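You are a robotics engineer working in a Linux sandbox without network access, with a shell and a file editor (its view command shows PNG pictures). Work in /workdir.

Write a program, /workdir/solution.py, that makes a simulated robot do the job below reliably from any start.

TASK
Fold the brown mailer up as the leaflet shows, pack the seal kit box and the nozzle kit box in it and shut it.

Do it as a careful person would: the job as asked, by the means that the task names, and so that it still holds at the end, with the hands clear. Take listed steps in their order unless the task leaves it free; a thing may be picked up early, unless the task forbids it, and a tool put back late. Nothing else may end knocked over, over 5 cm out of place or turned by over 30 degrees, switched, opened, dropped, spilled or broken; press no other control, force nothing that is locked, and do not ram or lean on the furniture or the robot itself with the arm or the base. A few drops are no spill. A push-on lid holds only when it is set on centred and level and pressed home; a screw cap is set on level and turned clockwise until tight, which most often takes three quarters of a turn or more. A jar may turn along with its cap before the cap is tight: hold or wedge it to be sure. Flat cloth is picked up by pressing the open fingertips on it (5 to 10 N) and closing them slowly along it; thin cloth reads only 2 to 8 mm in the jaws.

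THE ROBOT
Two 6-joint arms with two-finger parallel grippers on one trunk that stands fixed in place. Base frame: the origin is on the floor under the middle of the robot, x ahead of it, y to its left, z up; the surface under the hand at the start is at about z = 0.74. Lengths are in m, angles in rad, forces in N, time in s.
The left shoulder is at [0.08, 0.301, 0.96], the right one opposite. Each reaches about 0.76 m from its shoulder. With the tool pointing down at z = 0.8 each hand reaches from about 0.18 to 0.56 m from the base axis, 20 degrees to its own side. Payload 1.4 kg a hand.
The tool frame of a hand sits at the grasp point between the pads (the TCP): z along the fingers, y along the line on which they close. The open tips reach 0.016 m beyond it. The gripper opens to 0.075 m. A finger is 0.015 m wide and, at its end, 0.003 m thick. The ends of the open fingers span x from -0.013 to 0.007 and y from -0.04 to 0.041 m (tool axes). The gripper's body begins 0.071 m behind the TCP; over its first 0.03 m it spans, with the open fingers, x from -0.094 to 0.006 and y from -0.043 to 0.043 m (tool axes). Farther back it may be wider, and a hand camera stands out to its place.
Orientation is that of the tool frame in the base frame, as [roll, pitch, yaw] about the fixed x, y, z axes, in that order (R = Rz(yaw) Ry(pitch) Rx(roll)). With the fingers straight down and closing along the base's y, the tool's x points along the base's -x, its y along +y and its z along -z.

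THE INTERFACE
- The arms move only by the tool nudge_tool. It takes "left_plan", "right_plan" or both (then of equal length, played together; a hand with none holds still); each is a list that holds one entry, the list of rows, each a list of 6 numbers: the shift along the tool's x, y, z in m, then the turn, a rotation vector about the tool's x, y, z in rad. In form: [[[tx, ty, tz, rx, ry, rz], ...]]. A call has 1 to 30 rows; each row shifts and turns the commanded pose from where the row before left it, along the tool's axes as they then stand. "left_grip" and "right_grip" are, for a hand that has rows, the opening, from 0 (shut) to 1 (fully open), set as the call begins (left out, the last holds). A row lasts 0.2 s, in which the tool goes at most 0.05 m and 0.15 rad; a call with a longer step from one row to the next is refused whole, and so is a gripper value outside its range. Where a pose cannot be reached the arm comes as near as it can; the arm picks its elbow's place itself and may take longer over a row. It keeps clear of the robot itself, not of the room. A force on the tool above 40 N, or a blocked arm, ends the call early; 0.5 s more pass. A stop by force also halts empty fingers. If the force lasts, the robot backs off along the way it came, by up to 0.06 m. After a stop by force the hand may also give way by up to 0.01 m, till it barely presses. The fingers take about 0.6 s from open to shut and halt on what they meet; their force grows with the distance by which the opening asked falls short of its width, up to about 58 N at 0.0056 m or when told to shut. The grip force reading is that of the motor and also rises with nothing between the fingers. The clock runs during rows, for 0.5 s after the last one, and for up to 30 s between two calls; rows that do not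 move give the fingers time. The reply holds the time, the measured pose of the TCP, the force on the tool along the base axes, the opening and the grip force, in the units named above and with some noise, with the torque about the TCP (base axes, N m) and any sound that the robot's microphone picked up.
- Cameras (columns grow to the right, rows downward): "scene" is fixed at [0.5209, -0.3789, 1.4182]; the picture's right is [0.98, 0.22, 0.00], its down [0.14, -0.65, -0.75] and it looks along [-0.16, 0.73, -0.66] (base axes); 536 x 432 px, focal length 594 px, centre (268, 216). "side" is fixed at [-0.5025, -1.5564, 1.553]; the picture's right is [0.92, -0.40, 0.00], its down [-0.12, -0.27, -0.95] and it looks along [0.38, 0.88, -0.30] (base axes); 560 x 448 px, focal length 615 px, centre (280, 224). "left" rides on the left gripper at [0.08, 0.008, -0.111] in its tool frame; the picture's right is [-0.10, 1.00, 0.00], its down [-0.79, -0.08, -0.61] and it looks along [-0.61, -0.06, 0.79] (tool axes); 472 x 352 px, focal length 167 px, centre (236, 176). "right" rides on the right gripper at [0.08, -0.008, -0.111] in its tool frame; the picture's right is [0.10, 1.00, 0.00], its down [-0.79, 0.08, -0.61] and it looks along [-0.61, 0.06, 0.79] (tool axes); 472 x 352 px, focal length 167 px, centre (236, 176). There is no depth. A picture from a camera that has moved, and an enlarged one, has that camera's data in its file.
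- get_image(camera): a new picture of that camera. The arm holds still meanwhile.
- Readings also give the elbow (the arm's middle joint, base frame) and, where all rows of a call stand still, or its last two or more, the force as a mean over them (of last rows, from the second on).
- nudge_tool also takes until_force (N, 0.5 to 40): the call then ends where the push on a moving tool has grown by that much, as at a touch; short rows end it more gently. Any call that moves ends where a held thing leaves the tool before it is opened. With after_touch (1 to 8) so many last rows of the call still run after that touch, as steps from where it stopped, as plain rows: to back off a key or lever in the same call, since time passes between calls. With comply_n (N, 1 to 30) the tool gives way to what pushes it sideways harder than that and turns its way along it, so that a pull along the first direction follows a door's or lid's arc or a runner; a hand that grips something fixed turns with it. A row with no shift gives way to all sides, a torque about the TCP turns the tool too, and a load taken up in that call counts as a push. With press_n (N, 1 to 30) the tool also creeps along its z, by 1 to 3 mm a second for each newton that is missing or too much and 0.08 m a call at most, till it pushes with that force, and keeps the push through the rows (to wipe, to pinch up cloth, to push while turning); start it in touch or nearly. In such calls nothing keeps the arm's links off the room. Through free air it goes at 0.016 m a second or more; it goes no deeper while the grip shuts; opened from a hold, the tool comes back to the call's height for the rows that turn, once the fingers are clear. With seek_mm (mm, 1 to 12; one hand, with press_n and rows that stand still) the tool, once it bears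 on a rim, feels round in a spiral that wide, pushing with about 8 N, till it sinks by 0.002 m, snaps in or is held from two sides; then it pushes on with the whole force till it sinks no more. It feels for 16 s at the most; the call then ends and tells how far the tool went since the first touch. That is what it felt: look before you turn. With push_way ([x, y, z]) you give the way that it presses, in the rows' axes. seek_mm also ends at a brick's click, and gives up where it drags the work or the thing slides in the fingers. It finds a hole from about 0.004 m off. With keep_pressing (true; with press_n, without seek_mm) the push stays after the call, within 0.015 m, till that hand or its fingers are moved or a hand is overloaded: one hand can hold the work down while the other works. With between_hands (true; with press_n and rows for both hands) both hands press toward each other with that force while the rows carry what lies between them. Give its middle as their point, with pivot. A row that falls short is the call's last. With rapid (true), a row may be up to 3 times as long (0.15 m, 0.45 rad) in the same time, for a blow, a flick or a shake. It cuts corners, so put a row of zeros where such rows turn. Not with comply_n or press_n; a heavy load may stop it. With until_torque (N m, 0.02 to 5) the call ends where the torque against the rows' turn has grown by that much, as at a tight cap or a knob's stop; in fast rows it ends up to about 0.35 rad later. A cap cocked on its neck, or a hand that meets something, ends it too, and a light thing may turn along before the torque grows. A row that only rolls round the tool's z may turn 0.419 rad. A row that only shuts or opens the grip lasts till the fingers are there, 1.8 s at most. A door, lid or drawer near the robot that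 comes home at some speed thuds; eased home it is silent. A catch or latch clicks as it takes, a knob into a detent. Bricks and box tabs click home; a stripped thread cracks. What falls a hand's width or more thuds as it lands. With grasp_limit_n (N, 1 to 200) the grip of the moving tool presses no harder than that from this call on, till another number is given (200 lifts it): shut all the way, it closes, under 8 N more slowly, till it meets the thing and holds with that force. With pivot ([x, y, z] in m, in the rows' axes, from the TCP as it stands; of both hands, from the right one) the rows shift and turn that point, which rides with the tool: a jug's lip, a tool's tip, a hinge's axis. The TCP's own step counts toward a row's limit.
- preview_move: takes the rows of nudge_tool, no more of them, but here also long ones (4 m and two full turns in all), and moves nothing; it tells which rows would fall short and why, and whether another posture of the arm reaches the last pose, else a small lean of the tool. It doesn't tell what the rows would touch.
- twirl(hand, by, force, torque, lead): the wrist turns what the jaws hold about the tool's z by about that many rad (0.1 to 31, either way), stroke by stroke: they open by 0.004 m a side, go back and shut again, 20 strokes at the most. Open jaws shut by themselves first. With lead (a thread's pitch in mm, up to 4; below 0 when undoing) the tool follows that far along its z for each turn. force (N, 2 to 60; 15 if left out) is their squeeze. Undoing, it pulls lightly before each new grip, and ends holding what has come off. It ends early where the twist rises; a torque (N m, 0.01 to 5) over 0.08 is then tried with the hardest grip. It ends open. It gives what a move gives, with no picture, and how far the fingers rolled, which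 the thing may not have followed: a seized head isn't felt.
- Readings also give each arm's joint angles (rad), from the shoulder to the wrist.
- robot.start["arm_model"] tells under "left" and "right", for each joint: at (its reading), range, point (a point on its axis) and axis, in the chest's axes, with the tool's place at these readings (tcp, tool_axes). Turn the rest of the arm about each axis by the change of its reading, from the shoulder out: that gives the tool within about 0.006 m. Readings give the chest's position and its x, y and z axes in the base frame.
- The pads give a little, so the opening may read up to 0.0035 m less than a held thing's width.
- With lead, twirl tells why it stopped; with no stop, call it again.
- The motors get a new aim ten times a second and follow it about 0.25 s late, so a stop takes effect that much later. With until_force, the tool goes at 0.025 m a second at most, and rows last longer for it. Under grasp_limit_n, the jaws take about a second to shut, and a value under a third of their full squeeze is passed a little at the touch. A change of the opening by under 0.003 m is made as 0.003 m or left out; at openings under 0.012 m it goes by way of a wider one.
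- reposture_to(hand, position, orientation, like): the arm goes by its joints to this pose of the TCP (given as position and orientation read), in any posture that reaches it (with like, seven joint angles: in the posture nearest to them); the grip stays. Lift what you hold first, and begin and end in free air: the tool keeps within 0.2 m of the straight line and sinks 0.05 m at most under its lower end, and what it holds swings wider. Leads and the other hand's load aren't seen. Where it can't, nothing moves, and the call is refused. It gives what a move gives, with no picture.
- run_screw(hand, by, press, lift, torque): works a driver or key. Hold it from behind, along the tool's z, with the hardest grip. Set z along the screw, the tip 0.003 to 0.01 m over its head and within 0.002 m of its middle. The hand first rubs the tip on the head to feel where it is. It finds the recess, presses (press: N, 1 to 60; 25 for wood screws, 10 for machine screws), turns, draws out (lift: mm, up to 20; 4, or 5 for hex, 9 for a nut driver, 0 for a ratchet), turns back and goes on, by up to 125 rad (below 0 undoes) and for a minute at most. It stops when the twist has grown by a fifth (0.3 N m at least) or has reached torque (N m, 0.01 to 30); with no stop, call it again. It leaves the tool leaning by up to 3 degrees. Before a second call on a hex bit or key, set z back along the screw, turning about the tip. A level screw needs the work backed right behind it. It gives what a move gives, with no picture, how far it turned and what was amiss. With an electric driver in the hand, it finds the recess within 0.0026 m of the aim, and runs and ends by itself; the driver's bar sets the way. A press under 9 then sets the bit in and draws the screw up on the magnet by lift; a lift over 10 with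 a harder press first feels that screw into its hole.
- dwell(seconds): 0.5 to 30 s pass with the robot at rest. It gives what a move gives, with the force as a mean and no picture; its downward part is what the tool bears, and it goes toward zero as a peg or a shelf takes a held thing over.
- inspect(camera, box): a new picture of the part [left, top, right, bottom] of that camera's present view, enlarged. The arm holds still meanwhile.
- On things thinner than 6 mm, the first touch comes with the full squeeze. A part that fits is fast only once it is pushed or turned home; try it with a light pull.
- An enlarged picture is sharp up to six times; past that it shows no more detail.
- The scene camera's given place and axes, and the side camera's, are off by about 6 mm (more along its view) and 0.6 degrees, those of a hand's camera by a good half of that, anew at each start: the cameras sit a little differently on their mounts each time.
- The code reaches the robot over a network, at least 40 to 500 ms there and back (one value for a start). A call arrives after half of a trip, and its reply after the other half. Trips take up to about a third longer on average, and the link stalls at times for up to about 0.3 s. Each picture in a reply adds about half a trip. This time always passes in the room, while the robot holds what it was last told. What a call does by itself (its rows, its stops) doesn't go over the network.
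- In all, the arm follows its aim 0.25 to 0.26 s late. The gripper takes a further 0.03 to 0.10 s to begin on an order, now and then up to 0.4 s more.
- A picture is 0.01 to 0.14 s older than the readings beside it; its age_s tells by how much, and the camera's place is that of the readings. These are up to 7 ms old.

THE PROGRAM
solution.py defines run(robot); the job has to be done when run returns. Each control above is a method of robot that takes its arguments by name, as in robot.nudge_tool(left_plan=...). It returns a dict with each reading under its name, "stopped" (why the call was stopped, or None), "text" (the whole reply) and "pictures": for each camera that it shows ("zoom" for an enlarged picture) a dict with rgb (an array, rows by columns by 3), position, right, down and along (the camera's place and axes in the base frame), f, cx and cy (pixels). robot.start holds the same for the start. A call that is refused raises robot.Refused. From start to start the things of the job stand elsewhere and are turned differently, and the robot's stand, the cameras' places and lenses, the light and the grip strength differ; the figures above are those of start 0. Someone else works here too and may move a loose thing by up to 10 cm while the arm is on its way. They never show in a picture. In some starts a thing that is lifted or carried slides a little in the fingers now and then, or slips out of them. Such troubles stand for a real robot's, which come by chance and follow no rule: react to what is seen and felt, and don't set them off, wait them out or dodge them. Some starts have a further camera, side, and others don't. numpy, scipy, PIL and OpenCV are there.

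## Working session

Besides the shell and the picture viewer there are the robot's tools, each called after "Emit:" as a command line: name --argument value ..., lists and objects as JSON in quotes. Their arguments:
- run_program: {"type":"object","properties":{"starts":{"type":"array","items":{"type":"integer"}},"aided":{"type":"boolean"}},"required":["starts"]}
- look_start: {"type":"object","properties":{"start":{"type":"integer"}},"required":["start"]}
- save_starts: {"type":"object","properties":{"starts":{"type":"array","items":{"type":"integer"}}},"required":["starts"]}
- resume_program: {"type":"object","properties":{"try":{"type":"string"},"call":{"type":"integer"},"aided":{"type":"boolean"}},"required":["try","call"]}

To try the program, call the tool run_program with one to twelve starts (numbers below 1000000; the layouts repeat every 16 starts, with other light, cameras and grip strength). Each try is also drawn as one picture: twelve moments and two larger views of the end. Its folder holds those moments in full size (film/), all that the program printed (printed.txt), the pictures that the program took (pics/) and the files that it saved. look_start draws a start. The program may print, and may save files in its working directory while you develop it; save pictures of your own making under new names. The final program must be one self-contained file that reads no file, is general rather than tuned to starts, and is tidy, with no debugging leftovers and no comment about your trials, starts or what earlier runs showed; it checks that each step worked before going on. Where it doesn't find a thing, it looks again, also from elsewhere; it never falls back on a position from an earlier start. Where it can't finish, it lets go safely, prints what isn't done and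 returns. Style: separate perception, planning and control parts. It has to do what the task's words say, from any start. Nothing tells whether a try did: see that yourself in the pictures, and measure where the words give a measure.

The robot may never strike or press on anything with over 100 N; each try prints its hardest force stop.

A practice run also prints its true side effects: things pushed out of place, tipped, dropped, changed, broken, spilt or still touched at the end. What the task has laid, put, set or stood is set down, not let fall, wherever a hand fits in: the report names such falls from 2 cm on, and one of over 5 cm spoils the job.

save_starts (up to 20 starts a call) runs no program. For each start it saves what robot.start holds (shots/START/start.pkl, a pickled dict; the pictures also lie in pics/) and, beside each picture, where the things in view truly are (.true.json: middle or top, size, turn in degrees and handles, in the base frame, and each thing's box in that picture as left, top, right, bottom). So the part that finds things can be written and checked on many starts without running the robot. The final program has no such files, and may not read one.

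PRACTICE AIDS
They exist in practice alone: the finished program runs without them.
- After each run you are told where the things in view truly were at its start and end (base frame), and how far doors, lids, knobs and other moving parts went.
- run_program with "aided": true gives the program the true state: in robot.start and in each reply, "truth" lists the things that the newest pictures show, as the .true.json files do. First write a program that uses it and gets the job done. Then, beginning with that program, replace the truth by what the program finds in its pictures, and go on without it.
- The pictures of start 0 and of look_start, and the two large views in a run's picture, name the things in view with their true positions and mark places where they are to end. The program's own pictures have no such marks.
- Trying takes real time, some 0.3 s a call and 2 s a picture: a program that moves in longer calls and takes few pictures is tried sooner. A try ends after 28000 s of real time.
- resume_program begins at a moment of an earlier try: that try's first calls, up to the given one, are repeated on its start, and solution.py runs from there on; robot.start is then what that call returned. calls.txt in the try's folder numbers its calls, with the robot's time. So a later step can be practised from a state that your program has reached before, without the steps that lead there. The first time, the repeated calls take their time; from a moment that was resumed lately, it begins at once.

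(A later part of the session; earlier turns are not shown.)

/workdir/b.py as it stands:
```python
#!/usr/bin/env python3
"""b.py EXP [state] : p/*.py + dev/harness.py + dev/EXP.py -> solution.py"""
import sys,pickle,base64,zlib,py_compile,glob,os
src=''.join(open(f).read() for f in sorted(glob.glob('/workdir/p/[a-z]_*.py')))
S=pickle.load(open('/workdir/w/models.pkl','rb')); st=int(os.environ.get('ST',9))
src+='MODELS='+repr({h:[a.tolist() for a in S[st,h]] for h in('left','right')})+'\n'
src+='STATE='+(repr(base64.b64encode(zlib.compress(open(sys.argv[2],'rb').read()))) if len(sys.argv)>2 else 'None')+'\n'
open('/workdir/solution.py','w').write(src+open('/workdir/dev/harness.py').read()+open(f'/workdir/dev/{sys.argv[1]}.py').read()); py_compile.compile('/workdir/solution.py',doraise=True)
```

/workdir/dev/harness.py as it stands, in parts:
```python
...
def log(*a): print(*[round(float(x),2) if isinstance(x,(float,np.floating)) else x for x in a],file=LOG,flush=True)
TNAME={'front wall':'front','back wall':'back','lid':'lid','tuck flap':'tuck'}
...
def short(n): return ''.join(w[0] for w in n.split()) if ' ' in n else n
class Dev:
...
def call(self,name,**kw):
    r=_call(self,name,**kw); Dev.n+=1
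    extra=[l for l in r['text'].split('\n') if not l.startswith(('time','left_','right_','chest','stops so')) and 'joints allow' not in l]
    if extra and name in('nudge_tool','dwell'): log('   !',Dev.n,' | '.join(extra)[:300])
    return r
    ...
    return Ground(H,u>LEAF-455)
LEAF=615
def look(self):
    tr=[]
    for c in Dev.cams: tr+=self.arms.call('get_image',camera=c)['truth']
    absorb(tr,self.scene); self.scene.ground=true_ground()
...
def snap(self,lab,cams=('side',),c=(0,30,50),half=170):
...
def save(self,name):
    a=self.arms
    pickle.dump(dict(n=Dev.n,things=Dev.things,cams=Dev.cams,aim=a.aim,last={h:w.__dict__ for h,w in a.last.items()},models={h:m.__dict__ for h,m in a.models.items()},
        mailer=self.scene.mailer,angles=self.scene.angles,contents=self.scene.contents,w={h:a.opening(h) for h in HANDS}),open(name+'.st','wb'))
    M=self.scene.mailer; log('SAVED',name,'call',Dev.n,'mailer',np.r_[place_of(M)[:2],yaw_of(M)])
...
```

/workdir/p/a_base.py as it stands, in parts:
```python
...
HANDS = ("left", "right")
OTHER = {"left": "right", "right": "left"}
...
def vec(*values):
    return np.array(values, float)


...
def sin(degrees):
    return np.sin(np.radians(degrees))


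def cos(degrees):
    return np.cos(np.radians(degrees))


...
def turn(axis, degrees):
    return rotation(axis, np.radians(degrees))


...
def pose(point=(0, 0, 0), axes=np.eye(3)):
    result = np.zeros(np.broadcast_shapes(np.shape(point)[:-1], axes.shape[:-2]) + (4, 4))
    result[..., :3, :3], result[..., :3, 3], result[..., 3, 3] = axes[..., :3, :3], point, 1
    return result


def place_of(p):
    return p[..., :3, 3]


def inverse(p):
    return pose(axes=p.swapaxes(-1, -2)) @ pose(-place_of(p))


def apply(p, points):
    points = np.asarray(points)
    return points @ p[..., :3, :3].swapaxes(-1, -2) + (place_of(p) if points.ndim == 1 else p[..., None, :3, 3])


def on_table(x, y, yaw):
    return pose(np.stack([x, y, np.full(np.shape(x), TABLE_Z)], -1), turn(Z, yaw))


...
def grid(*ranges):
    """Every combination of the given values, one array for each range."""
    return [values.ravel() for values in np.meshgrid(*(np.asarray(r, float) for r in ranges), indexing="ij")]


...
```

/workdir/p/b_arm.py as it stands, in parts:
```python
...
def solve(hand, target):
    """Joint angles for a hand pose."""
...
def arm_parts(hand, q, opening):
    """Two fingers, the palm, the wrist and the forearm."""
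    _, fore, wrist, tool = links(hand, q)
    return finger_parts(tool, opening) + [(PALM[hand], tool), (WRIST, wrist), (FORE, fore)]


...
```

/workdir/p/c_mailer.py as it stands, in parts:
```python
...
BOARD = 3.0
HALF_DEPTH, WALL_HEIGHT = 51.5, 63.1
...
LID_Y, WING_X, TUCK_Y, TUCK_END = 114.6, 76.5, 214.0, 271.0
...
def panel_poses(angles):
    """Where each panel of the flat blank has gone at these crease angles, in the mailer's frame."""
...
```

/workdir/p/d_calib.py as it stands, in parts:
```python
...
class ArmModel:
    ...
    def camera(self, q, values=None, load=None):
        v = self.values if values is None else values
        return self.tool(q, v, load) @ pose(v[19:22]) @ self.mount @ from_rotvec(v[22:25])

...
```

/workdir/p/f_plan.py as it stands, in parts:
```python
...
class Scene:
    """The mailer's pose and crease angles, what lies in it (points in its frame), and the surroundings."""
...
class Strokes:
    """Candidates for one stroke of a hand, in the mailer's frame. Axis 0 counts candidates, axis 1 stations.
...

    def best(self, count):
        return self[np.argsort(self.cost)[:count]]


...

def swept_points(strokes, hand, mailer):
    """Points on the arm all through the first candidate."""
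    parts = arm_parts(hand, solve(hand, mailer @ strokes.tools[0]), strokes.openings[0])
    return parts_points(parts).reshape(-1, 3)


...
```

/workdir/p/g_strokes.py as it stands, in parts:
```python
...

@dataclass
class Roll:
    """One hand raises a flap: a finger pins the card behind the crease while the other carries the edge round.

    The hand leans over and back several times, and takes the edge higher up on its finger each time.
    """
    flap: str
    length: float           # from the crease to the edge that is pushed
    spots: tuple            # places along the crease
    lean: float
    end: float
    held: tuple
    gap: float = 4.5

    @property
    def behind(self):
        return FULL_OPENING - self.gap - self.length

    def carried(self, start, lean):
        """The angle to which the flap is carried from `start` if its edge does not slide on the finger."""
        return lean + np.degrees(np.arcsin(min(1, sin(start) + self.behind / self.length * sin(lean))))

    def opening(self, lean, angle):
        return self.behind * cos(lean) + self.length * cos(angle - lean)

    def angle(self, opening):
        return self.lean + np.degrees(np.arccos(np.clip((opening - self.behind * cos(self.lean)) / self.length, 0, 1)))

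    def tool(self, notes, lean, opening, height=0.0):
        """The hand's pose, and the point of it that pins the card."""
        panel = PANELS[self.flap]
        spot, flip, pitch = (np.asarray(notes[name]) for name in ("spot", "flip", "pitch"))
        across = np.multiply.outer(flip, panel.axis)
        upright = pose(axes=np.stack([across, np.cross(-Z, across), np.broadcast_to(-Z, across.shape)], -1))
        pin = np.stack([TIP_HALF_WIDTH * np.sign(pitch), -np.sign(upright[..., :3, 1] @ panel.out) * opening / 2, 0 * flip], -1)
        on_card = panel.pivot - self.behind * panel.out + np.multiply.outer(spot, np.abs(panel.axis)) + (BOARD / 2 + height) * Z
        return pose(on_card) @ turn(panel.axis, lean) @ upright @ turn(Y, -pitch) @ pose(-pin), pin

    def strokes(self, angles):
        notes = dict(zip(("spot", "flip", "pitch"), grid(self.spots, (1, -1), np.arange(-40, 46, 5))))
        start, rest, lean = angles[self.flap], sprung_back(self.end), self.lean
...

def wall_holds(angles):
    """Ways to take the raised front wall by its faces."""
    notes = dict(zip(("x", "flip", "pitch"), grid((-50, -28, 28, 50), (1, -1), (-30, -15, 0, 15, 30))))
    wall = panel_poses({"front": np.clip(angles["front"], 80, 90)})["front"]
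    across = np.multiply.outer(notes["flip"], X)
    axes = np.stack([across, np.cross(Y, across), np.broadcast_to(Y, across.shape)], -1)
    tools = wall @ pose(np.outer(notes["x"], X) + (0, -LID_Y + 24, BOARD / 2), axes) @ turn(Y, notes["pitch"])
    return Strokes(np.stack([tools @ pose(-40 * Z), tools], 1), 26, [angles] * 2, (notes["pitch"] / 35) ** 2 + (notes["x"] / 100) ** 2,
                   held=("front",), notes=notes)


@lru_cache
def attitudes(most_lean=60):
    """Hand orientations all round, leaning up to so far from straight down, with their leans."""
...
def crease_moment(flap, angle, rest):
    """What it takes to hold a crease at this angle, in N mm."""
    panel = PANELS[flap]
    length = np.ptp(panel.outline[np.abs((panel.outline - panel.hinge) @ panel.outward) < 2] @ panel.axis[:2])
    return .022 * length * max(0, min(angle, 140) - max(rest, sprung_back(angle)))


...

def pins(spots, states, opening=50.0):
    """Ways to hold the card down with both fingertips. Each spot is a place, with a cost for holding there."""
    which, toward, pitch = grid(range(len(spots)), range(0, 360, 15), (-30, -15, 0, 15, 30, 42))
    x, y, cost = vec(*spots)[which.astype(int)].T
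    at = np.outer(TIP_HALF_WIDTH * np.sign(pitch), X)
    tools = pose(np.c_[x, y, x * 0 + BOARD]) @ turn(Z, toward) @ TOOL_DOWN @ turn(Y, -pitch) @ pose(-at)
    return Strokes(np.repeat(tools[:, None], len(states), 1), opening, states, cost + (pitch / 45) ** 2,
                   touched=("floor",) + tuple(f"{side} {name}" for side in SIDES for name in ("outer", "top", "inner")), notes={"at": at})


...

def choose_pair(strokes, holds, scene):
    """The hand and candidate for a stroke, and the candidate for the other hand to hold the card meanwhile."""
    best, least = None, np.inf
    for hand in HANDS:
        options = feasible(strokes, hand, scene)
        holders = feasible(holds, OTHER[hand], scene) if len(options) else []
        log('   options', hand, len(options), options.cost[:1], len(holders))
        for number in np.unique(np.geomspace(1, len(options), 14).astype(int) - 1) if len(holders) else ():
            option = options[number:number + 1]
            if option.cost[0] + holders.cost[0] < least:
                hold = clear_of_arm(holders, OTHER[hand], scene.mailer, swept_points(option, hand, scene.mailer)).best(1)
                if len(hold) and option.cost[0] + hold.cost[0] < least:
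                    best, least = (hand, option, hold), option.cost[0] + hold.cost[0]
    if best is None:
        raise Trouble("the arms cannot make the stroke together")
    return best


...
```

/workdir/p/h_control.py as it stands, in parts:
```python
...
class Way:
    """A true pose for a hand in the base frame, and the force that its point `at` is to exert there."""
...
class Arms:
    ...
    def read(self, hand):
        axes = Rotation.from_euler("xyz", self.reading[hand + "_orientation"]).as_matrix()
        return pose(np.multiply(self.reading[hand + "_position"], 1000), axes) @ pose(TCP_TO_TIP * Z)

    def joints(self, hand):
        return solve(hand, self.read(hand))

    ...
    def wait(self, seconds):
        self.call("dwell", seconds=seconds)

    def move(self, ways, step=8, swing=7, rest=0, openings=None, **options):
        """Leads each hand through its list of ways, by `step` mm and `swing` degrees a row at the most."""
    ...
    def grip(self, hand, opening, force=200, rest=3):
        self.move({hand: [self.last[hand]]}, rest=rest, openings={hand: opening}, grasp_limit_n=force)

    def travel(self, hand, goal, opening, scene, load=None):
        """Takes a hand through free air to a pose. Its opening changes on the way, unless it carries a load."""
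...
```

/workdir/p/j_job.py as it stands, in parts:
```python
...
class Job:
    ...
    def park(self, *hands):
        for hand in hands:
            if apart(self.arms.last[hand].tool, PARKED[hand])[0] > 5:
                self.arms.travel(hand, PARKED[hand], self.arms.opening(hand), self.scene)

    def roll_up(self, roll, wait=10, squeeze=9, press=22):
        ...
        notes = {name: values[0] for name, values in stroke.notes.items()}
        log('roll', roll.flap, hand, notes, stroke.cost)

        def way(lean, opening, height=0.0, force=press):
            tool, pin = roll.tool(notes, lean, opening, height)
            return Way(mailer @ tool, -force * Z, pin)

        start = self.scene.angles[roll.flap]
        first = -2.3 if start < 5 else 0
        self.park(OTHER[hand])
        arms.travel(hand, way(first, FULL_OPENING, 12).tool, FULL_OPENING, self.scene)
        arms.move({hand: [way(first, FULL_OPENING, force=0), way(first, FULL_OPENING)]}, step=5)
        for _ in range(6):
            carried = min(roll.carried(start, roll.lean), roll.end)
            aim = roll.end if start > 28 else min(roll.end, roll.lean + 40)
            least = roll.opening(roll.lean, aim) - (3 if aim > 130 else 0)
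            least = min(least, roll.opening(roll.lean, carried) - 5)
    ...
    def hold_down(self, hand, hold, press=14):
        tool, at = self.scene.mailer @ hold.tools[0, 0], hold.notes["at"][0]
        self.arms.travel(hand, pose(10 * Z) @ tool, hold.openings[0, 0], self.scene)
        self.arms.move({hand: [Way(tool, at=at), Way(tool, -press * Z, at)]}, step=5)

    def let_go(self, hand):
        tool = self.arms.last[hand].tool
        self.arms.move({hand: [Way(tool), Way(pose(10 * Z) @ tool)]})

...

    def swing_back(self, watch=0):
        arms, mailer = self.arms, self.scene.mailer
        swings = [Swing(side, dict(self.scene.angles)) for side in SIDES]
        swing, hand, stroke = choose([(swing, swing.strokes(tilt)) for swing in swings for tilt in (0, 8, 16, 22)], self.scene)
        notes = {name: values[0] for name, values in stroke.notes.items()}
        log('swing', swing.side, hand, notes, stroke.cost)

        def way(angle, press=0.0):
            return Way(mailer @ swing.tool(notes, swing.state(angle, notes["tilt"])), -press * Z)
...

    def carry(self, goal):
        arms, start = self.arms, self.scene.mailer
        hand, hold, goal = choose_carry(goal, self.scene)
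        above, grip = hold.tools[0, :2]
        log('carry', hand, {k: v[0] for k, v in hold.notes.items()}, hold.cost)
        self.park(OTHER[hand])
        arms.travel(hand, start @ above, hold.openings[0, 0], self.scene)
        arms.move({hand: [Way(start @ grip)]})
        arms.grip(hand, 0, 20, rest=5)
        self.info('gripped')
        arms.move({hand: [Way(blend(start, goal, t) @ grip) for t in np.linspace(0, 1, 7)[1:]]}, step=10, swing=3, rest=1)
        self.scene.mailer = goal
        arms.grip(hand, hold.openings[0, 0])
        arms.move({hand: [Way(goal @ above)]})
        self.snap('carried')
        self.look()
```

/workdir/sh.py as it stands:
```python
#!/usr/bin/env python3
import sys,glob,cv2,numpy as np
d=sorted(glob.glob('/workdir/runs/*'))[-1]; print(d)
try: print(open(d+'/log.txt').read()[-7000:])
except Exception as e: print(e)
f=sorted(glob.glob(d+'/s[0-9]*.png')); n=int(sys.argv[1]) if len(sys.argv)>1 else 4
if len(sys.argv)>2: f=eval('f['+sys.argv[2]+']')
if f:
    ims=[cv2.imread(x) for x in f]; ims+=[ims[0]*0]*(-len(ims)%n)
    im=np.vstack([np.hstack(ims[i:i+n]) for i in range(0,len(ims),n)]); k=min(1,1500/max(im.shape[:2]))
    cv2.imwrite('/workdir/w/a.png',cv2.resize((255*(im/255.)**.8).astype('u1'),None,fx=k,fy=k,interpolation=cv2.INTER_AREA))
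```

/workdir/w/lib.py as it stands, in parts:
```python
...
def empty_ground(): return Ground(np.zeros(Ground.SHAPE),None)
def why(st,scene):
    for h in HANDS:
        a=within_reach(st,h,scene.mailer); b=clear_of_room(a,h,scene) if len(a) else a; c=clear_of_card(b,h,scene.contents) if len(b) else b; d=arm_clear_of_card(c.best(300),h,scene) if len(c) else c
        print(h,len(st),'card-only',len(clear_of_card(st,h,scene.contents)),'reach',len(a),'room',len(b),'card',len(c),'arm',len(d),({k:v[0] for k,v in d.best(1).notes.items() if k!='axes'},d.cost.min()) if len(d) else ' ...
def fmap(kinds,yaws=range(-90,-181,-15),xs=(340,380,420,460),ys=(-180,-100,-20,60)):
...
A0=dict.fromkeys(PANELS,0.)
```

```bash
cd /workdir
python3 - <<'E'
s=open('p/g_strokes.py').read()
a=s.index('@dataclass\nclass Swing:'); b=s.index('def pins(')
s=s[:a]+'''@dataclass
class Hoist:
    """One hand takes the raised tuck flap, draws the lid and the back wall up by it and bows the wall over.

    Bent back to their stops, the creases of flap and lid are stiff, so pressing down on them bends the wall alone.
    """
    angles: dict
    STOP = -23
    DEPTH = 30
    HELD_UNTIL = 7          # the station from which the other hand need not hold the floor down

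    def stations(self, lean):
        """Angles of back wall, lid and tuck flap, and the force along the lid (pulling above 0)."""
        up = [(back, lid, max(90 + lean - back - lid, self.STOP), pull)
              for back, lid, pull in [(self.angles["back"], 0, 0), (15, 6, 2), (35, 8, 4), (55, 10, 5), (75, 10, 5), (95, 8, 5)]]
        return up + [(105, -5, self.STOP, 0), (108, self.STOP, self.STOP, -8), (125, self.STOP, self.STOP, -9),
                     (146, self.STOP, self.STOP, -10), (115, self.STOP, self.STOP, -5), (88, -12, -5, 0)]

    def state(self, station):
        return {**self.angles, **dict(zip(("back", "lid", "tuck"), station))}

    def tool(self, notes, station):
        return panel_poses(self.state(station))["tuck"] @ edge_grasps(notes, TUCK_END - self.DEPTH, 1)

    def force(self, station):
        back, lid, _, pull = station
        across = crease_moment("back", back, 0) / (WALL_HEIGHT if lid < 0 else TUCK_Y - HALF_DEPTH)
        return pull * vec(0, cos(back + lid), sin(back + lid)) + across * (pull > -6) * vec(0, -sin(back), cos(back))

    def strokes(self, lean):
        notes = dict(zip(("x", "flip", "pitch"), grid((-30, 0, 30), (1, -1), (-30, -15, 0, 15, 30))))
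        notes["lean"] = np.full(len(notes["x"]), float(lean))
        stations = self.stations(lean)
        stations = stations[:1] + stations + stations[-1:]
        tools = np.stack([self.tool(notes, station) for station in stations], 1)
        tools[:, [0, -1]] = tools[:, [0, -1]] @ pose(-(self.DEPTH + 10) * Z)
        return Strokes(tools, [26] + [BOARD] * (len(stations) - 2) + [26], [self.state(station) for station in stations],
                       (notes["pitch"] / 30) ** 2 + (notes["x"] / 40) ** 2 + (lean / 30) ** 2, held=("tuck",), notes=notes)


'''+s[b:]
a=s.index('def wall_holds'); b=s.index('@lru_cache\ndef attitudes')
s=s[:a]+'''def edge_grasps(notes, y, outward):
    """Hand poses that take a panel of the flat blank by its faces, over an edge that runs along x."""
    across = np.multiply.outer(notes["flip"], X)
    inward = np.broadcast_to(-outward * Y, across.shape)
    axes = np.stack([across, np.cross(inward, across), inward], -1)
    return pose(np.multiply.outer(notes["x"], X) + (0, y, BOARD / 2), axes) @ turn(Y, notes["pitch"])


def wall_holds(angles):
    """Ways to take the raised front wall by its faces."""
    notes = dict(zip(("x", "flip", "pitch"), grid((-50, -28, 28, 50), (1, -1), (-30, -15, 0, 15, 30))))
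    tools = panel_poses({"front": np.clip(angles["front"], 80, 90)})["front"] @ edge_grasps(notes, 24 - LID_Y, -1)
    return Strokes(np.stack([tools @ pose(-40 * Z), tools], 1), 26, [angles] * 2, (notes["pitch"] / 35) ** 2 + (notes["x"] / 100) ** 2,
                   held=("front",), notes=notes)


'''+s[b:]
open('p/g_strokes.py','w').write(s)
E
cat > w/u1.py <<'E'
exec(open('w/lib.py').read())
A={**A0,'front':83}
r=Roll('tuck',57,(-35,0,35),45,125,('lid','tuck'))
fmap([r.strokes(A)])
H=Hoist({**A,'tuck':75})
fmap([H.strokes(l) for l in (-10,0,12)])
why(H.strokes(0),Scene(on_table(400,-100,-135),A,empty_ground()))
E
time python3 w/u1.py
```

```text
yaw   y=-180              | y=-100              | y=-20               | y=60                (340, 380, 420, 460)
  -90 r1.7  .    .    .   | r2.0  .    .    .   |  .    .    .    .   | l2.3  .    .    .  
 -105 r0.0 r1.1  .    .   | r0.4 r0.7  .    .   | r0.6 r1.5  .    .   | r1.0 r2.0  .    .  
 -120 r0.0 r0.4 r0.6  .   | r0.0 r0.3 r0.9 r2.1 | r0.1 r0.4 r1.0 r1.9 | r0.3 r0.6 r1.2 r2.1
 -135 r0.0 r0.0 r0.3 r0.8 | r0.0 r0.0 r0.2 r0.6 | r0.0 r0.0 r0.2 r0.6 | r0.0 r0.1 r0.3 r0.7
 -150 r0.0 r0.0 r0.0 r0.2 | r0.0 r0.0 r0.0 r0.1 | r0.0 r0.0 r0.0 r0.1 | r0.0 r0.0 r0.0 r0.2
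 -165 r0.0 r0.0 r0.0 r0.0 | r0.0 r0.0 r0.0 r0.0 | r0.0 r0.0 r0.0 r0.0 | r0.0 r0.0 r0.0 r0.1
 -180 r0.0 r0.0 r0.0 r0.0 | r0.0 r0.0 r0.0 r0.0 | r0.0 r0.0 r0.0 r0.0 | r0.0 r0.0 r0.1 r0.2
yaw   y=-180              | y=-100              | y=-20               | y=60                (340, 380, 420, 460)
  -90  .    .    .    .   |  .    .    .    .   |  .    .    .    .   |  .    .    .    .  
 -105  .    .    .    .   |  .    .    .    .   | r1.4  .    .    .   | r1.8  .    .    .  
 -120 r1.3  .    .    .   | r1.0 r1.1 r2.3  .   | r1.0 r1.0 r1.7  .   | r1.0 r1.1 r2.2  .  
 -135 r1.0 r1.0 r1.0 r1.6 | r0.5 r1.0 r1.0 r1.1 | r0.3 r1.0 r1.0 r1.1 | r0.4 r1.0 r1.0 r1.6
 -150 r0.3 r0.5 r1.0 r1.0 | r0.2 r0.3 r0.5 r1.0 | r0.2 r0.2 r0.4 r1.0 | r0.6 r1.0 r1.0 r1.2
 -165 r0.2 r0.2 r0.3 r0.4 | r0.2 r0.2 r0.2 r0.2 | r0.2 r0.3 r0.7 r1.0 | r1.0 r1.1 r1.7 r2.3
 -180 r0.2 r0.2 r0.2 r0.2 | r0.2 r0.2 r0.2 r0.6 | r0.4 r0.8 r1.0 r1.4 |  .    .    .    .  
left 30 card-only 30 reach 0 room 0 card 0 arm 0 
right 30 card-only 30 reach 3 room 3 card 3 arm 3 ({'x': np.float64(0.0), 'flip': np.float64(1.0), 'pitch': np.float64(-30.0), 'lean': np.float64(0.0)}, np.float64(1.0))
real	0m5.082s
user	0m3.955s
sys	0m0.194s
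```

```bash
cd /workdir; python3 - <<'E'
s=open('p/f_plan.py').read()
s=s.replace('''def swept_points(strokes, hand, mailer):
    """Points on the arm all through the first candidate."""
    parts = arm_parts(hand, solve(hand, mailer @ strokes.tools[0]), strokes.openings[0])''','''def swept_points(strokes, hand, mailer, until=None):
    """Points on the arm through the stations of the first candidate."""
    parts = arm_parts(hand, solve(hand, mailer @ strokes.tools[0, :until]), strokes.openings[0, :until])''')
s=s.replace('''    def best(self, count):''','''    def __add__(self, other):
        def both(a, b):
            return np.concatenate([a, b])
        return replace(self, tools=both(self.tools, other.tools), openings=both(self.openings, other.openings),
                       cost=both(self.cost, other.cost), notes={name: both(self.notes[name], other.notes[name]) for name in self.notes})

    def first_notes(self):
        return {name: values[0] for name, values in self.notes.items()}

    def best(self, count):''')
open('p/f_plan.py','w').write(s)
s=open('p/g_strokes.py').read()
s=s.replace("def choose_pair(strokes, holds, scene):","def choose_pair(strokes, holds, scene, until=None):").replace("swept_points(option, hand, scene.mailer))","swept_points(option, hand, scene.mailer, until))")
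open('p/g_strokes.py','w').write(s)
s=open('p/j_job.py').read()
a=s.index('    def swing_back'); b=s.index('    def carry')
s=s[:a]+'''    def hoist(self, watch=0):
        arms, mailer, hoist = self.arms, self.scene.mailer, Hoist(dict(self.scene.angles))
        strokes = hoist.strokes(0) + hoist.strokes(12) + hoist.strokes(-10)
        spots = [(x, y, (20 - y) / 60) for x in (-45, 0, 45) for y in (-15, 0, 15)]
        hand, stroke, hold = choose_pair(strokes, pins(spots, strokes.states[1:hoist.HELD_UNTIL + 2:3]), self.scene, hoist.HELD_UNTIL + 2)
        notes = stroke.first_notes()
        log('hoist', hand, notes, stroke.cost, 'hold', place_of(hold.tools[0, 0]), hold.tools[0, 0, :3, 0], hold.tools[0, 0, :3, 2], hold.cost)
        stations = hoist.stations(notes["lean"])
        ways = [Way(mailer @ hoist.tool(notes, station), mailer[:3, :3] @ hoist.force(station)) for station in stations]
        self.park(*HANDS)
        self.hold_down(OTHER[hand], hold, 18)
        arms.travel(hand, mailer @ stroke.tools[0, 0], stroke.openings[0, 0], self.scene)
        arms.move({hand: ways[:1]})
        arms.grip(hand, 0, rest=4)
        self.snap('gripped')
        for k in range(1, len(ways)):
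            arms.move({hand: ways[k:k + 1]}, step=10, swing=5)
            if k % 2 or k > 5: self.snap(str(stations[k][:3]))
            if k == hoist.HELD_UNTIL:
                self.scene.angles = hoist.state(stations[k])
                self.let_go(OTHER[hand])
                self.park(OTHER[hand])
            if stations[k][0] > 140:
                arms.wait(10)
        arms.grip(hand, stroke.openings[0, -1])
        arms.move({hand: [Way(mailer @ stroke.tools[0, -1])]})
        self.scene.angles.update(back=82, lid=-8, tuck=0)
        self.look()
        self.snap('released')

'''+s[b:]
s=s.replace("first = -2.3 if start < 5 else 0","first = -3.5 if start < 5 else 0")
open('p/j_job.py','w').write(s)
E
cat > dev/e2.py <<'E'
def main(j):
    j.roll_up(Roll('tuck',57,(-35,0,35),48,135,('lid','tuck')),wait=6); j.save('tuck')
    j.hoist(); j.save('back')
E
./b.py e2 runs/028_start9/carried.st && ./dry.py
```

```text
ABORT no arm can make the stroke
took 0.07
```

```bash
cd /workdir; ls runs/028_start9 runs/028_start9/film | head -40; python3 - <<'E'
import cv2,numpy as np,glob
f=sorted(glob.glob('runs/028_start9/film/*'))
im=cv2.imread('runs/028_start9/film.png'); print(im.shape)
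h=im.shape[0]; cv2.imwrite('w/a.png',im[int(h*.55):])
E
```

```text
runs/028_start9:
calls.txt
carried.st
film
film.png
front.st
log.txt
pics
printed.txt
rolled.st
s000.png
s001.png
s002.png
s003.png
s004.png
s005.png
s006.png
s007.png
s008.png
s009.png
s010.png
s011.png
solution.py

runs/028_start9/film:
00_0s.png
01_10s.png
02_26s.png
03_33s.png
04_49s.png
05_63s.png
06_75s.png
07_82s.png
08_93s.png
09_99s.png
10_115s.png
11_120s.png
(1000, 1280, 3)
```

View /workdir/w/a.png

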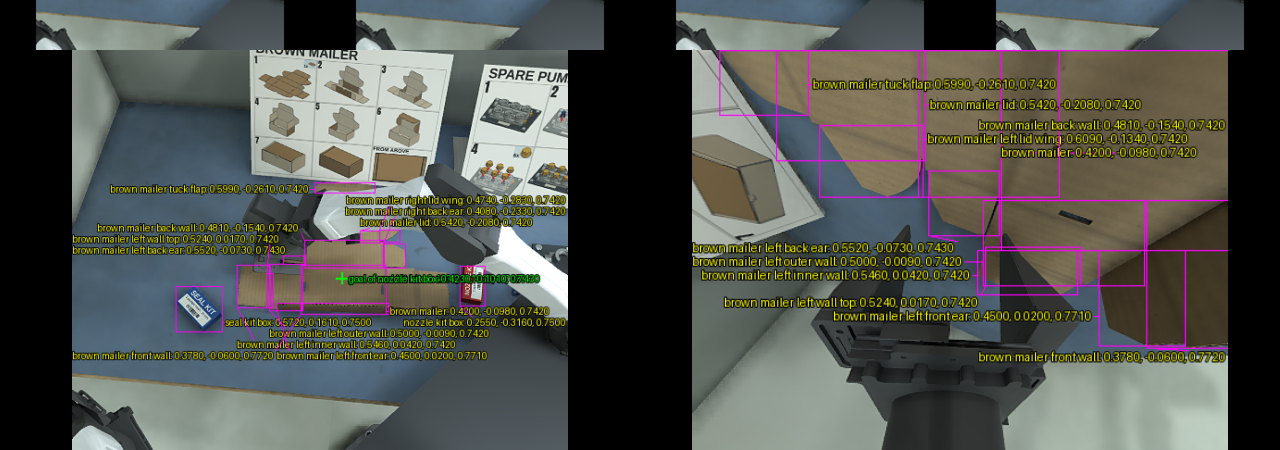

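```bash
cd /workdir; sed -i 's/^LEAF=615/LEAF=630/' dev/harness.py; cat > dev/e2.py <<'E'
def main(j):
    j.carry(on_table(385,-35,-138)); j.save('carried')
    j.roll_up(Roll('tuck',57,(-35,0,35),48,135,('lid','tuck')),wait=6); j.save('tuck')
    j.hoist(); j.save('back')
E
./b.py e2 runs/028_start9/front.st && ./dry.py
```

```text
carry left {'x': -28.0, 'flip': -1.0, 'pitch': 0.0} [0.1]
SAVED carried call 40 mailer [ 385.  -35. -138.]
roll tuck right {'spot': 35.0, 'flip': 1.0, 'pitch': 5.0} [0.]
SAVED tuck call 64 mailer [ 385.  -35. -138.]
   options left 0 [] 0
   options right 15 [0.7] 0
ABORT the arms cannot make the stroke together
took 2.23
```

```bash
cd /workdir; cat > w/u1.py <<'E'
exec(open('w/lib.py').read())
A={**A0,'front':81,'tuck':80}
H=Hoist(A); st=H.strokes(0)
spots = [(x, y, (20 - y) / 60) for x in (-45, 0, 45) for y in (-15, 0, 15)]
for k in (1,4,6,7,8):
    print(k,{a:st.states[k][a] for a in('back','lid','tuck')}); why(pins(spots,[st.states[k]]),Scene(on_table(385,-35,-138),A,empty_ground()))
E
time python3 w/u1.py | sed 's/np.float64//g'
```

```text
1 {'back': 0.0, 'lid': 0, 'tuck': 90.0}
left 1296 card-only 889 reach 653 room 651 card 457 arm 300 ({'at': array([0., 0., 0.])}, (0.08333333333333333))
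right 1296 card-only 889 reach 728 room 726 card 508 arm 300 ({'at': array([0., 0., 0.])}, (0.08333333333333333))
4 {'back': 55, 'lid': 10, 'tuck': 25}
left 1296 card-only 489 reach 653 room 651 card 408 arm 300 ({'at': array([0., 0., 0.])}, (0.08333333333333333))
right 1296 card-only 485 reach 728 room 726 card 256 arm 256 ({'at': array([0., 0., 0.])}, (0.08333333333333333))
6 {'back': 95, 'lid': 8, 'tuck': -13}
left 1296 card-only 6 reach 653 room 651 card 6 arm 3 ({'at': array([6., 0., 0.])}, (3.4361631019082344))
right 1296 card-only 6 reach 728 room 726 card 6 arm 6 ({'at': array([0., 0., 0.])}, (2.9276272181529004))
7 {'back': 105, 'lid': -5, 'tuck': -23}
left 1296 card-only 0 reach 653 room 651 card 0 arm 0 
right 1296 card-only 0 reach 728 room 726 card 0 arm 0 
8 {'back': 108, 'lid': -23, 'tuck': -23}
left 1296 card-only 16 reach 653 room 651 card 16 arm 3 ({'at': array([6., 0., 0.])}, (3.4361631019082344))
right 1296 card-only 16 reach 728 room 726 card 10 arm 10 ({'at': array([0., 0., 0.])}, (2.8150519907971234))
real	0m2.642s
user	0m2.411s
sys	0m0.106s
```

```bash
cd /workdir; sed -i 's/(75, 10, 5), (95, 8, 5)\]\]/(70, 10, 5), (85, 6, 5)]]/; s/\[(105, -5, self.STOP, 0), (108, self.STOP, self.STOP, -8)/[(96, -8, self.STOP, 0), (105, self.STOP, self.STOP, -8)/' p/g_strokes.py
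sed -i 's/spots = \[(x, y, (20 - y) \/ 60) for x in (-45, 0, 45) for y in (-15, 0, 15)\]/spots = [(x, y, (20 - y) \/ 60) for x in (-70, -40, 0, 40, 70) for y in (-18, -8, 5)]/; s/pins(spots, strokes.states\[1:hoist.HELD_UNTIL + 2:3\])/pins(spots, strokes.states[hoist.HELD_UNTIL - 1:hoist.HELD_UNTIL + 2], 30)/' p/j_job.py; ./b.py e2 runs/028_start9/front.st && ./dry.py
```

```text
carry left {'x': -28.0, 'flip': -1.0, 'pitch': 0.0} [0.1]
SAVED carried call 40 mailer [ 385.  -35. -138.]
roll tuck right {'spot': 35.0, 'flip': 1.0, 'pitch': 5.0} [0.]
SAVED tuck call 64 mailer [ 385.  -35. -138.]
   options left 0 [] 0
   options right 15 [0.7] 26
hoist right {'x': 0.0, 'flip': 1.0, 'pitch': -15.0, 'lean': 0.0} [0.7] hold [-64.2 -18.    4.6] [ 1.  -0.   0.3] [ 0.3 -0.  -1. ] [1.1]
SAVED back call 107 mailer [ 385.  -35. -138.]
took 5.14
```

Emit:
resume_program --try "runs/028_start9" --call 26 --aided true

```text
start 9: the program ran to its end; ended at 196 s after 79 calls; force stops 0; side effects: none; picture: runs/029_start9/film.png
truly, at the start (base frame, m): brown mailer middle [0.389, -0.088, 0.741], turned -99.0 degrees; seal kit box middle [0.572, 0.161, 0.75], turned -174.0 degrees; brown mailer inside top [0.393, -0.089, 0.743], turned -99.0 degrees; nozzle kit box middle [0.255, -0.316, 0.75], turned -52.0 degrees; brown mailer right wall top middle [0.365, -0.241, 0.741], turned to -0.0 degrees (shut 90.0, open 0.0); brown mailer right inner wall middle [0.36, -0.275, 0.741], turned to -0.0 degrees (shut 90.0, open 0.0); brown mailer right front ear middle [0.292, -0.182, 0.741], turned to -0.0 degrees (shut 90.0, open 0.0); brown mailer right outer wall middle [0.371, -0.207, 0.741], turned to -0.0 degrees (shut 90.0, open 0.0); brown mailer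 right back ear middle [0.453, -0.207, 0.741], turned to 0.0 degrees (shut 90.0, open 0.0); brown mailer front wall middle [0.308, -0.075, 0.741], turned to 0.0 degrees (shut 90.0, open 0.0); inlet valve middle [0.182, -0.37, 0.753], turned -135.0 degrees; inlet valve middle [0.224, -0.412, 0.753], turned -110.0 degrees; brown mailer back wall middle [0.471, -0.101, 0.741], turned to -0.0 degrees (shut 90.0, open 0.0); inlet valve middle [0.267, -0.455, 0.753], turned -85.0 degrees; brown mailer right lid wing middle [0.536, -0.213, 0.741], turned to 0.0 degrees (shut 90.0, open 0.0); brown mailer left front ear middle [0.325, 0.031, 0.741], turned to -0.0 degrees (shut 90.0, open 0.0)
truly, at the end (base frame, m): brown mailer middle [0.39, -0.042, 0.742], turned -138.0 degrees; seal kit box middle [0.572, 0.161, 0.75], turned -174.0 degrees; brown mailer inside top [0.393, -0.045, 0.743], turned -138.0 degrees; nozzle kit box middle [0.255, -0.316, 0.75], turned -52.0 degrees; brown mailer back wall middle [0.446, -0.104, 0.741], turned to 0.0 degrees (shut 90.0, open 0.0); brown mailer lid middle [0.5, -0.164, 0.742], turned to 0.1 degrees (shut 90.0, open 0.0); brown mailer right back ear middle [0.365, -0.174, 0.742], turned to 0.2 degrees (shut 90.0, open 0.0); brown mailer right lid wing middle [0.426, -0.231, 0.742], turned to 0.2 degrees (shut 90.0, open 0.0); brown mailer front wall middle [0.352, 0.001, 0.772], turned to 79.5 degrees (shut 90.0, open 0.0); brown mailer left back ear middle [0.525, -0.031, 0.742], turned to 0.4 degrees (shut 90.0, open 0.0); brown mailer left lid wing middle [0.575, -0.097, 0.742], turned to 0.0 degrees (shut 90.0, open 0.0); brown mailer tuck flap middle [0.552, -0.222, 0.742], turned to 0.3 degrees (shut 90.0, open 0.0);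 brown mailer right front ear middle [0.272, -0.071, 0.771], turned to -1.0 degrees (shut 90.0, open 0.0); brown mailer right outer wall middle [0.301, -0.122, 0.742], turned to 0.1 degrees (shut 90.0, open 0.0); brown mailer left front ear middle [0.432, 0.073, 0.771], turned to -1.0 degrees (shut 90.0, open 0.0); brown mailer left outer wall middle [0.48, 0.039, 0.742], turned to 0.1 degrees (shut 90.0, open 0.0)
truly, parts that move: brown mailer right wall top turns from 90 (shut) to 0 (open) degrees: -0 at the start, -0.1 to -0 on the way, -0.1 at the end; brown mailer right inner wall turns from 90 (shut) to 0 (open) degrees: -0 at the start, -0.1 to -0 on the way, -0.1 at the end; brown mailer right front ear turns from 90 (shut) to 0 (open) degrees: -0 at the start, -3.3 to -0 on the way, -1 at the end; brown mailer right outer wall turns from 90 (shut) to 0 (open) degrees: -0 at the start, -0 to 1 on the way, 0.1 at the end; brown mailer right back ear turns from 90 (shut) to 0 (open) degrees: 0 at the start, 0 to 0.2 on the way, 0.2 at the end; brown mailer front wall turns from 90 (shut) to 0 (open) degrees: 0 at the start, 0 to 136.2 on the way, 79.5 at the end; brown mailer back wall turns from 90 (shut) to 0 (open) degrees: -0 at the start, -0.1 to 0.3 on the way, 0 at the end; brown mailer right lid wing turns from 90 (shut) to 0 (open) degrees: 0 at the start, 0 to 0.2 on the way, 0.2 at the end
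```

```bash
cd /workdir; ./sh.py 5
```

```text
/workdir/runs/029_start9
carry left {'x': -28.0, 'flip': -1.0, 'pitch': 0.0} [0.1]
[34] gripped L [-27.3 -59.   39.9] err[ 0.7 -1.1 -0.2] F[-0.6 -0.5  0.5] w2.7
[37] carried L [-26.5 -67.3  75.5] err[ 1.5 -2.8 -4. ] F[ 0.4 -0.3 -2. ] w25.6
       dM=[ 1.5  5.3 -0. ] tilt=0 front=80 lfe=-1 rfe=-1
SAVED carried call 40 mailer [ 387.5  -40.  -138. ]
roll tuck right {'spot': 35.0, 'flip': 1.0, 'pitch': 5.0} [0.]
[46] st0 w65.8 l53 r90 R [ 32.4 221.5  21.1] err[ 3.4 -0.4 -6.5] F[ 0.1  0.3 17.3] w51.2
       dM=[ 0.1  2.2 -0.1] tilt=0 
[50] st14 w54.3 l53 r88 R [ 32.2 222.4  22.2] err[ 3.2  2.  -3.7] F[ 0.7  0.7 18.4] w52.9
       dM=[-0.1  2.7 -0. ] tilt=0 
[54] st42 w47.9 l9 r138 R [ 31.6 210.4   5.7] err[  2.6  -3.  -12.4] F[-0.4  2.1 15.2] w8.4
       dM=[-0.6  5.2 -0.1] tilt=0 
[57] held R [ 31.6 209.4   5.1] err[ 2.6  6.5 -1.4] F[ 0.5  3.1 18.1] w8.1
       dM=[-0.8  5.1 -0.2] tilt=0 
[62] released R [ 29.4 232.8  24.3] err[-0.2  0.1  0.5] F[-6.   1.6 -1. ] w75.0
       dM=[ 0.1 -0.   0. ] tilt=0 
SAVED tuck call 63 mailer [ 390.6  -41.5 -138.2]
   options left 0 [] 0
   options right 10 [0.9] 38
hoist right {'x': 0.0, 'flip': 1.0, 'pitch': -15.0, 'lean': 0.0} [0.9] hold [-64.2 -18.    4.6] [ 1.  -0.   0.3] [ 0.3 -0.  -1. ] [1.1]
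[75] gripped L [-67.2 -20.4   0.1] err[-3.  -2.4 -4.4] F[-0.6 -0.5 17.2] w29.5 R [  0.7 214.4  31.3] err[0.7 0.4 2.8] F[ 1.5 -1.8  0.2] w0.0
       dM=[0.3 0.  0.1] tilt=0 lfe=-1 front=80
[77] (15, 6, 69.0) L [-67.2 -20.4   0.1] err[-3.  -2.4 -4.4] F[-0.2 -0.7 16.8] w29.7 R [ -3.4 218.3  82. ] err[-3.4 13.   1.5] F[-1.7  1.4  0.2] w0.0
       dM=[0.3 0.  0.1] tilt=0 lfe=-1 front=80 rfe=-1
[80] (55, 10, 25.0) L [-67.2 -20.4   0.1] err[-3.  -2.4 -4.4] F[-0.  -0.8 17.6] w29.7 R [ -7.2 142.2 183.1] err[-7.2 12.5 12.8] F[ 2.4 -0.  -1.3] w0.0
       dM=[0.2 0.  0.1] tilt=0 lfe=-1 front=80 rfe=-1
[83] (85, 6, -1.0) L [-67.2 -20.4   0.2] err[-3.  -2.4 -4.4] F[-0.4 -0.9 16.4] w29.7 R [ -6.7  51.3 203.6] err[-6.7 -4.  12.9] F[-0.2  0.6 -0.7] w0.0
       dM=[0.2 0.  0.1] tilt=0 lfe=-1 front=80 rfe=-1
[85] (96, -8, -23) L [-67.2 -20.4   0.2] err[-3.  -2.4 -4.4] F[-0.1 -1.6 16.1] w29.7 R [  0.6  45.9 191.9] err[  0.6 -13.9   3.8] F[ 1.1 -0.2  0. ] w0.0
       dM=[0.3 0.2 0.2] tilt=0 lfe=-1 front=80 rfe=-1
[87] (105, -23, -23) L [-67.2 -20.4   0.1] err[-3.  -2.4 -4.4] F[ 0.1 -2.6 16.7] w29.7 R [  2.7  68.6 160.1] err[  2.7   5.7 -23.9] F[ 8.1 -6.  -1.3] w0.0
       dM=[0.3 0.2 0.2] tilt=0 lfe=-1 front=80 rfe=-1
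[92] (125, -23, -23) R [  9.7  16.2 148.6] err[  9.7  16.4 -28.3] F[-5.   2.5  0.9] w0.0
       dM=[0.3 0.2 0.2] tilt=0 front=80 rfe=-1 lfe=-1
[94] (146, -23, -23) R [ 14.6 -31.8 127.4] err[ 14.6  27.8 -19.3] F[ 3.2  1.6 -0.9] w0.0
       dM=[0.3 0.2 0.2] tilt=0 front=80 rfe=-1 lfe=-1
[97] (115, -23, -23) R [  6.3  24.3 167.3] err[  6.3  -6.7 -15.9] F[ 6.5 -4.  -1.5] w0.0
       dM=[0.3 0.2 0.2] tilt=0 front=80 rfe=-1 lfe=-1
[99] (88, -12, -5) R [  1.8  72.4 190.1] err[  1.8 -14.1   3.5] F[ 5.6 -3.4 -2.3] w0.0
       dM=[0.3 0.1 0.1] tilt=0 front=80 rfe=-1 lfe=-1
[104] released R [ 10.2  95.3 219.2] err[-0.1 -3.7 -3.9] F[-3.2  1.5  0.5] w26.0
       dM=[ 0. -0.  0.] tilt=0 front=80 rfe=-1 lfe=-1
SAVED back call 105 mailer [ 390.4  -41.8 -138.1]
took 106.84
```

View /workdir/w/a.png

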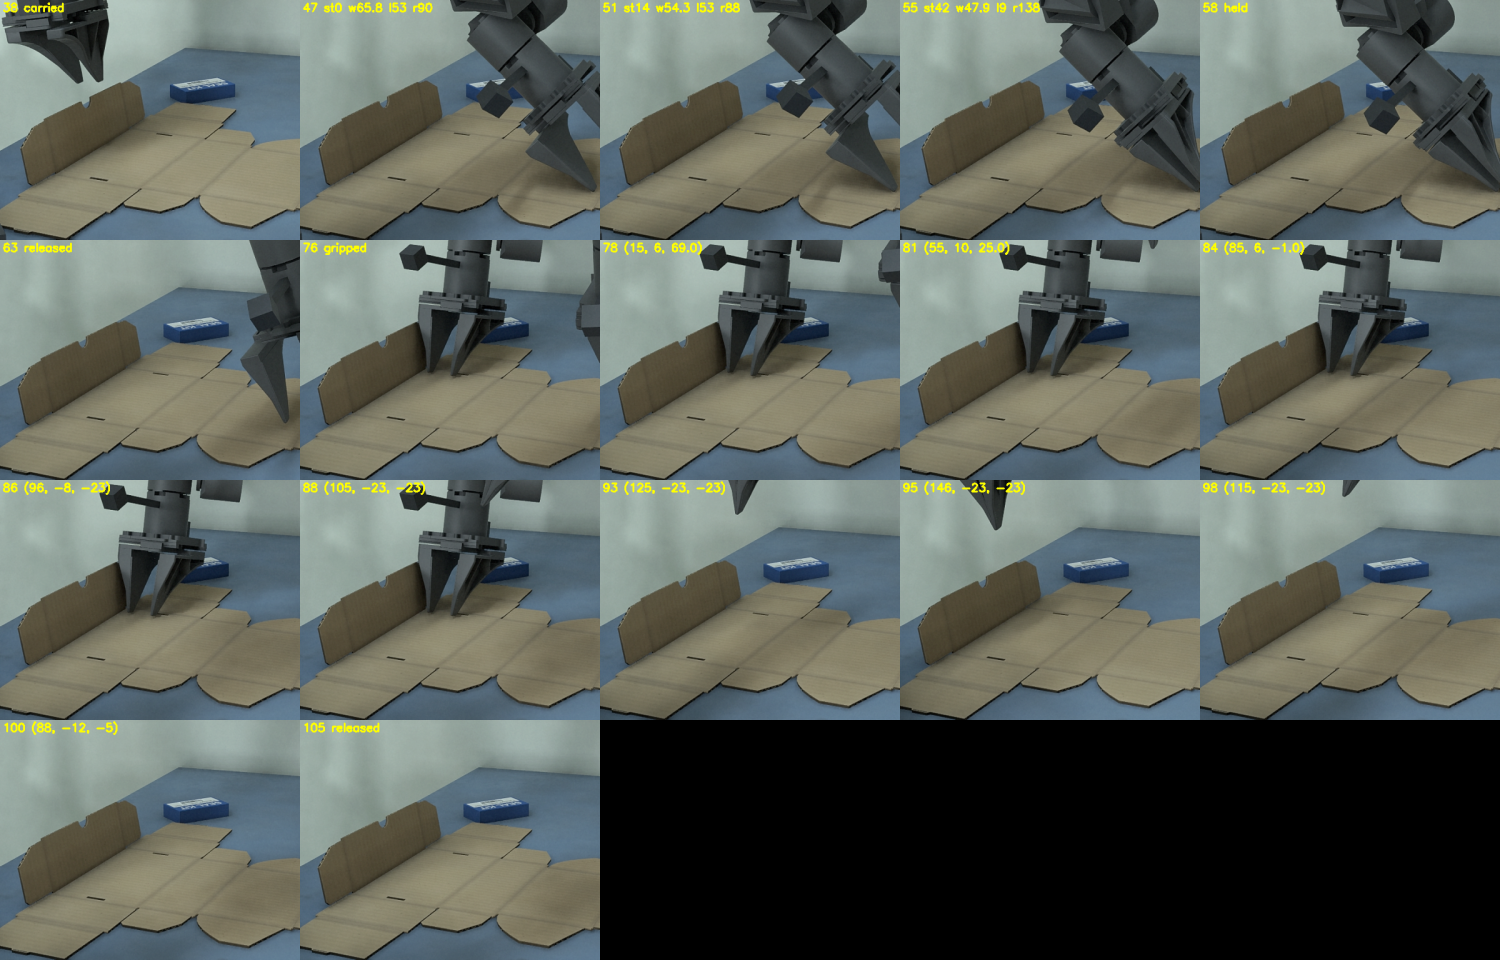

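```bash
cd /workdir; cat >> dev/harness.py <<'E'
def zoom(self,lab,cam,c,half):
    """close view round mailer-frame point c, with any camera"""
    if cam in HANDS:
        T=self.arms.models[cam].camera(self.arms.joints(cam)); f,W,H=167,472,352
    else: T,f,W,H=Dev.cams[cam]
    d=apply(inverse(T)@self.scene.mailer,vec(*c)); u=vec(W,H)/2+f*d[:2]/d[2]; hw=f*half/d[2]
    r=self.arms.call('inspect',camera=cam,box=[int(max(0,u[0]-hw)),int(max(0,u[1]-hw*.8)),int(min(W,u[0]+hw)),int(min(H,u[1]+hw*.8))]); im=r['pictures']['zoom']['rgb']
    im=cv2.resize(im,(480,384),interpolation=cv2.INTER_AREA); cv2.putText(im,f'{Dev.n} {lab}',(4,18),0,.6,(255,255,0),2)
    cv2.imwrite(f's{Dev.k:03d}.png',im[...,::-1]); Dev.k+=1
    log('      ',' '.join(f"{short(TNAME[t['name'][13:]])}={t['now']:.1f}" for t in r.get('truth',[]) if t['name'][13:] in TNAME and abs(t['now'])>.5))
Job.zoom=zoom
def tips(self,hand,lab=''):
    a=self.arms; T=inverse(self.scene.mailer)@a.tool(hand); w=a.opening(hand)
    log(f'[{Dev.n}]',lab,'tips',apply(T,(0,w/2,0)),apply(T,(0,-w/2,0)),'z',T[:3,2]*57.3,'w',w,'g',a.reading[hand+'_grasp_force'],'F',np.array(a.reading[hand+'_contact_force']))
Job.tips=tips
E
cat > dev/e3.py <<'E'
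def main(j):
    arms,mailer=j.arms,j.scene.mailer
    roll=Roll('tuck',57,(-35,0,35),48,135,('lid','tuck')); hand='right'; notes={'spot':35.,'flip':1.,'pitch':0.}
    def way(lean, opening, height=0.0, force=22):
        tool, pin = roll.tool(notes, lean, opening, height)
        return Way(mailer @ tool, -force * Z, pin)
    def see(lab):
        j.tips(hand,lab); j.zoom(lab,'side',(35,245,12),60)
    j.park('left'); first=-3.5
    arms.travel(hand, way(first, 75, 12).tool, 75, j.scene); see('above')
    arms.move({hand: [way(first, 75, force=0)]}, step=5,rest=1); see('touch')
    arms.move({hand: [way(first, 75)]}, step=5,rest=1); see('press'); j.zoom('press','right',(35,265,2),35)
    arms.move({hand: [way(first, 70.5)]}, rest=5, openings={hand: 55}, grasp_limit_n=9); see('pinch'); j.zoom('pinch','right',(35,265,2),35)
    for lean in (3,9,15,22,30,40):
        arms.move({hand: [way(lean, roll.opening(lean, roll.carried(0, lean)))]}, swing=5, rest=1); see(f'lean {lean}')
E
./b.py e3 runs/029_start9/carried.st && ./dry.py
```

```text
took 1.15
```

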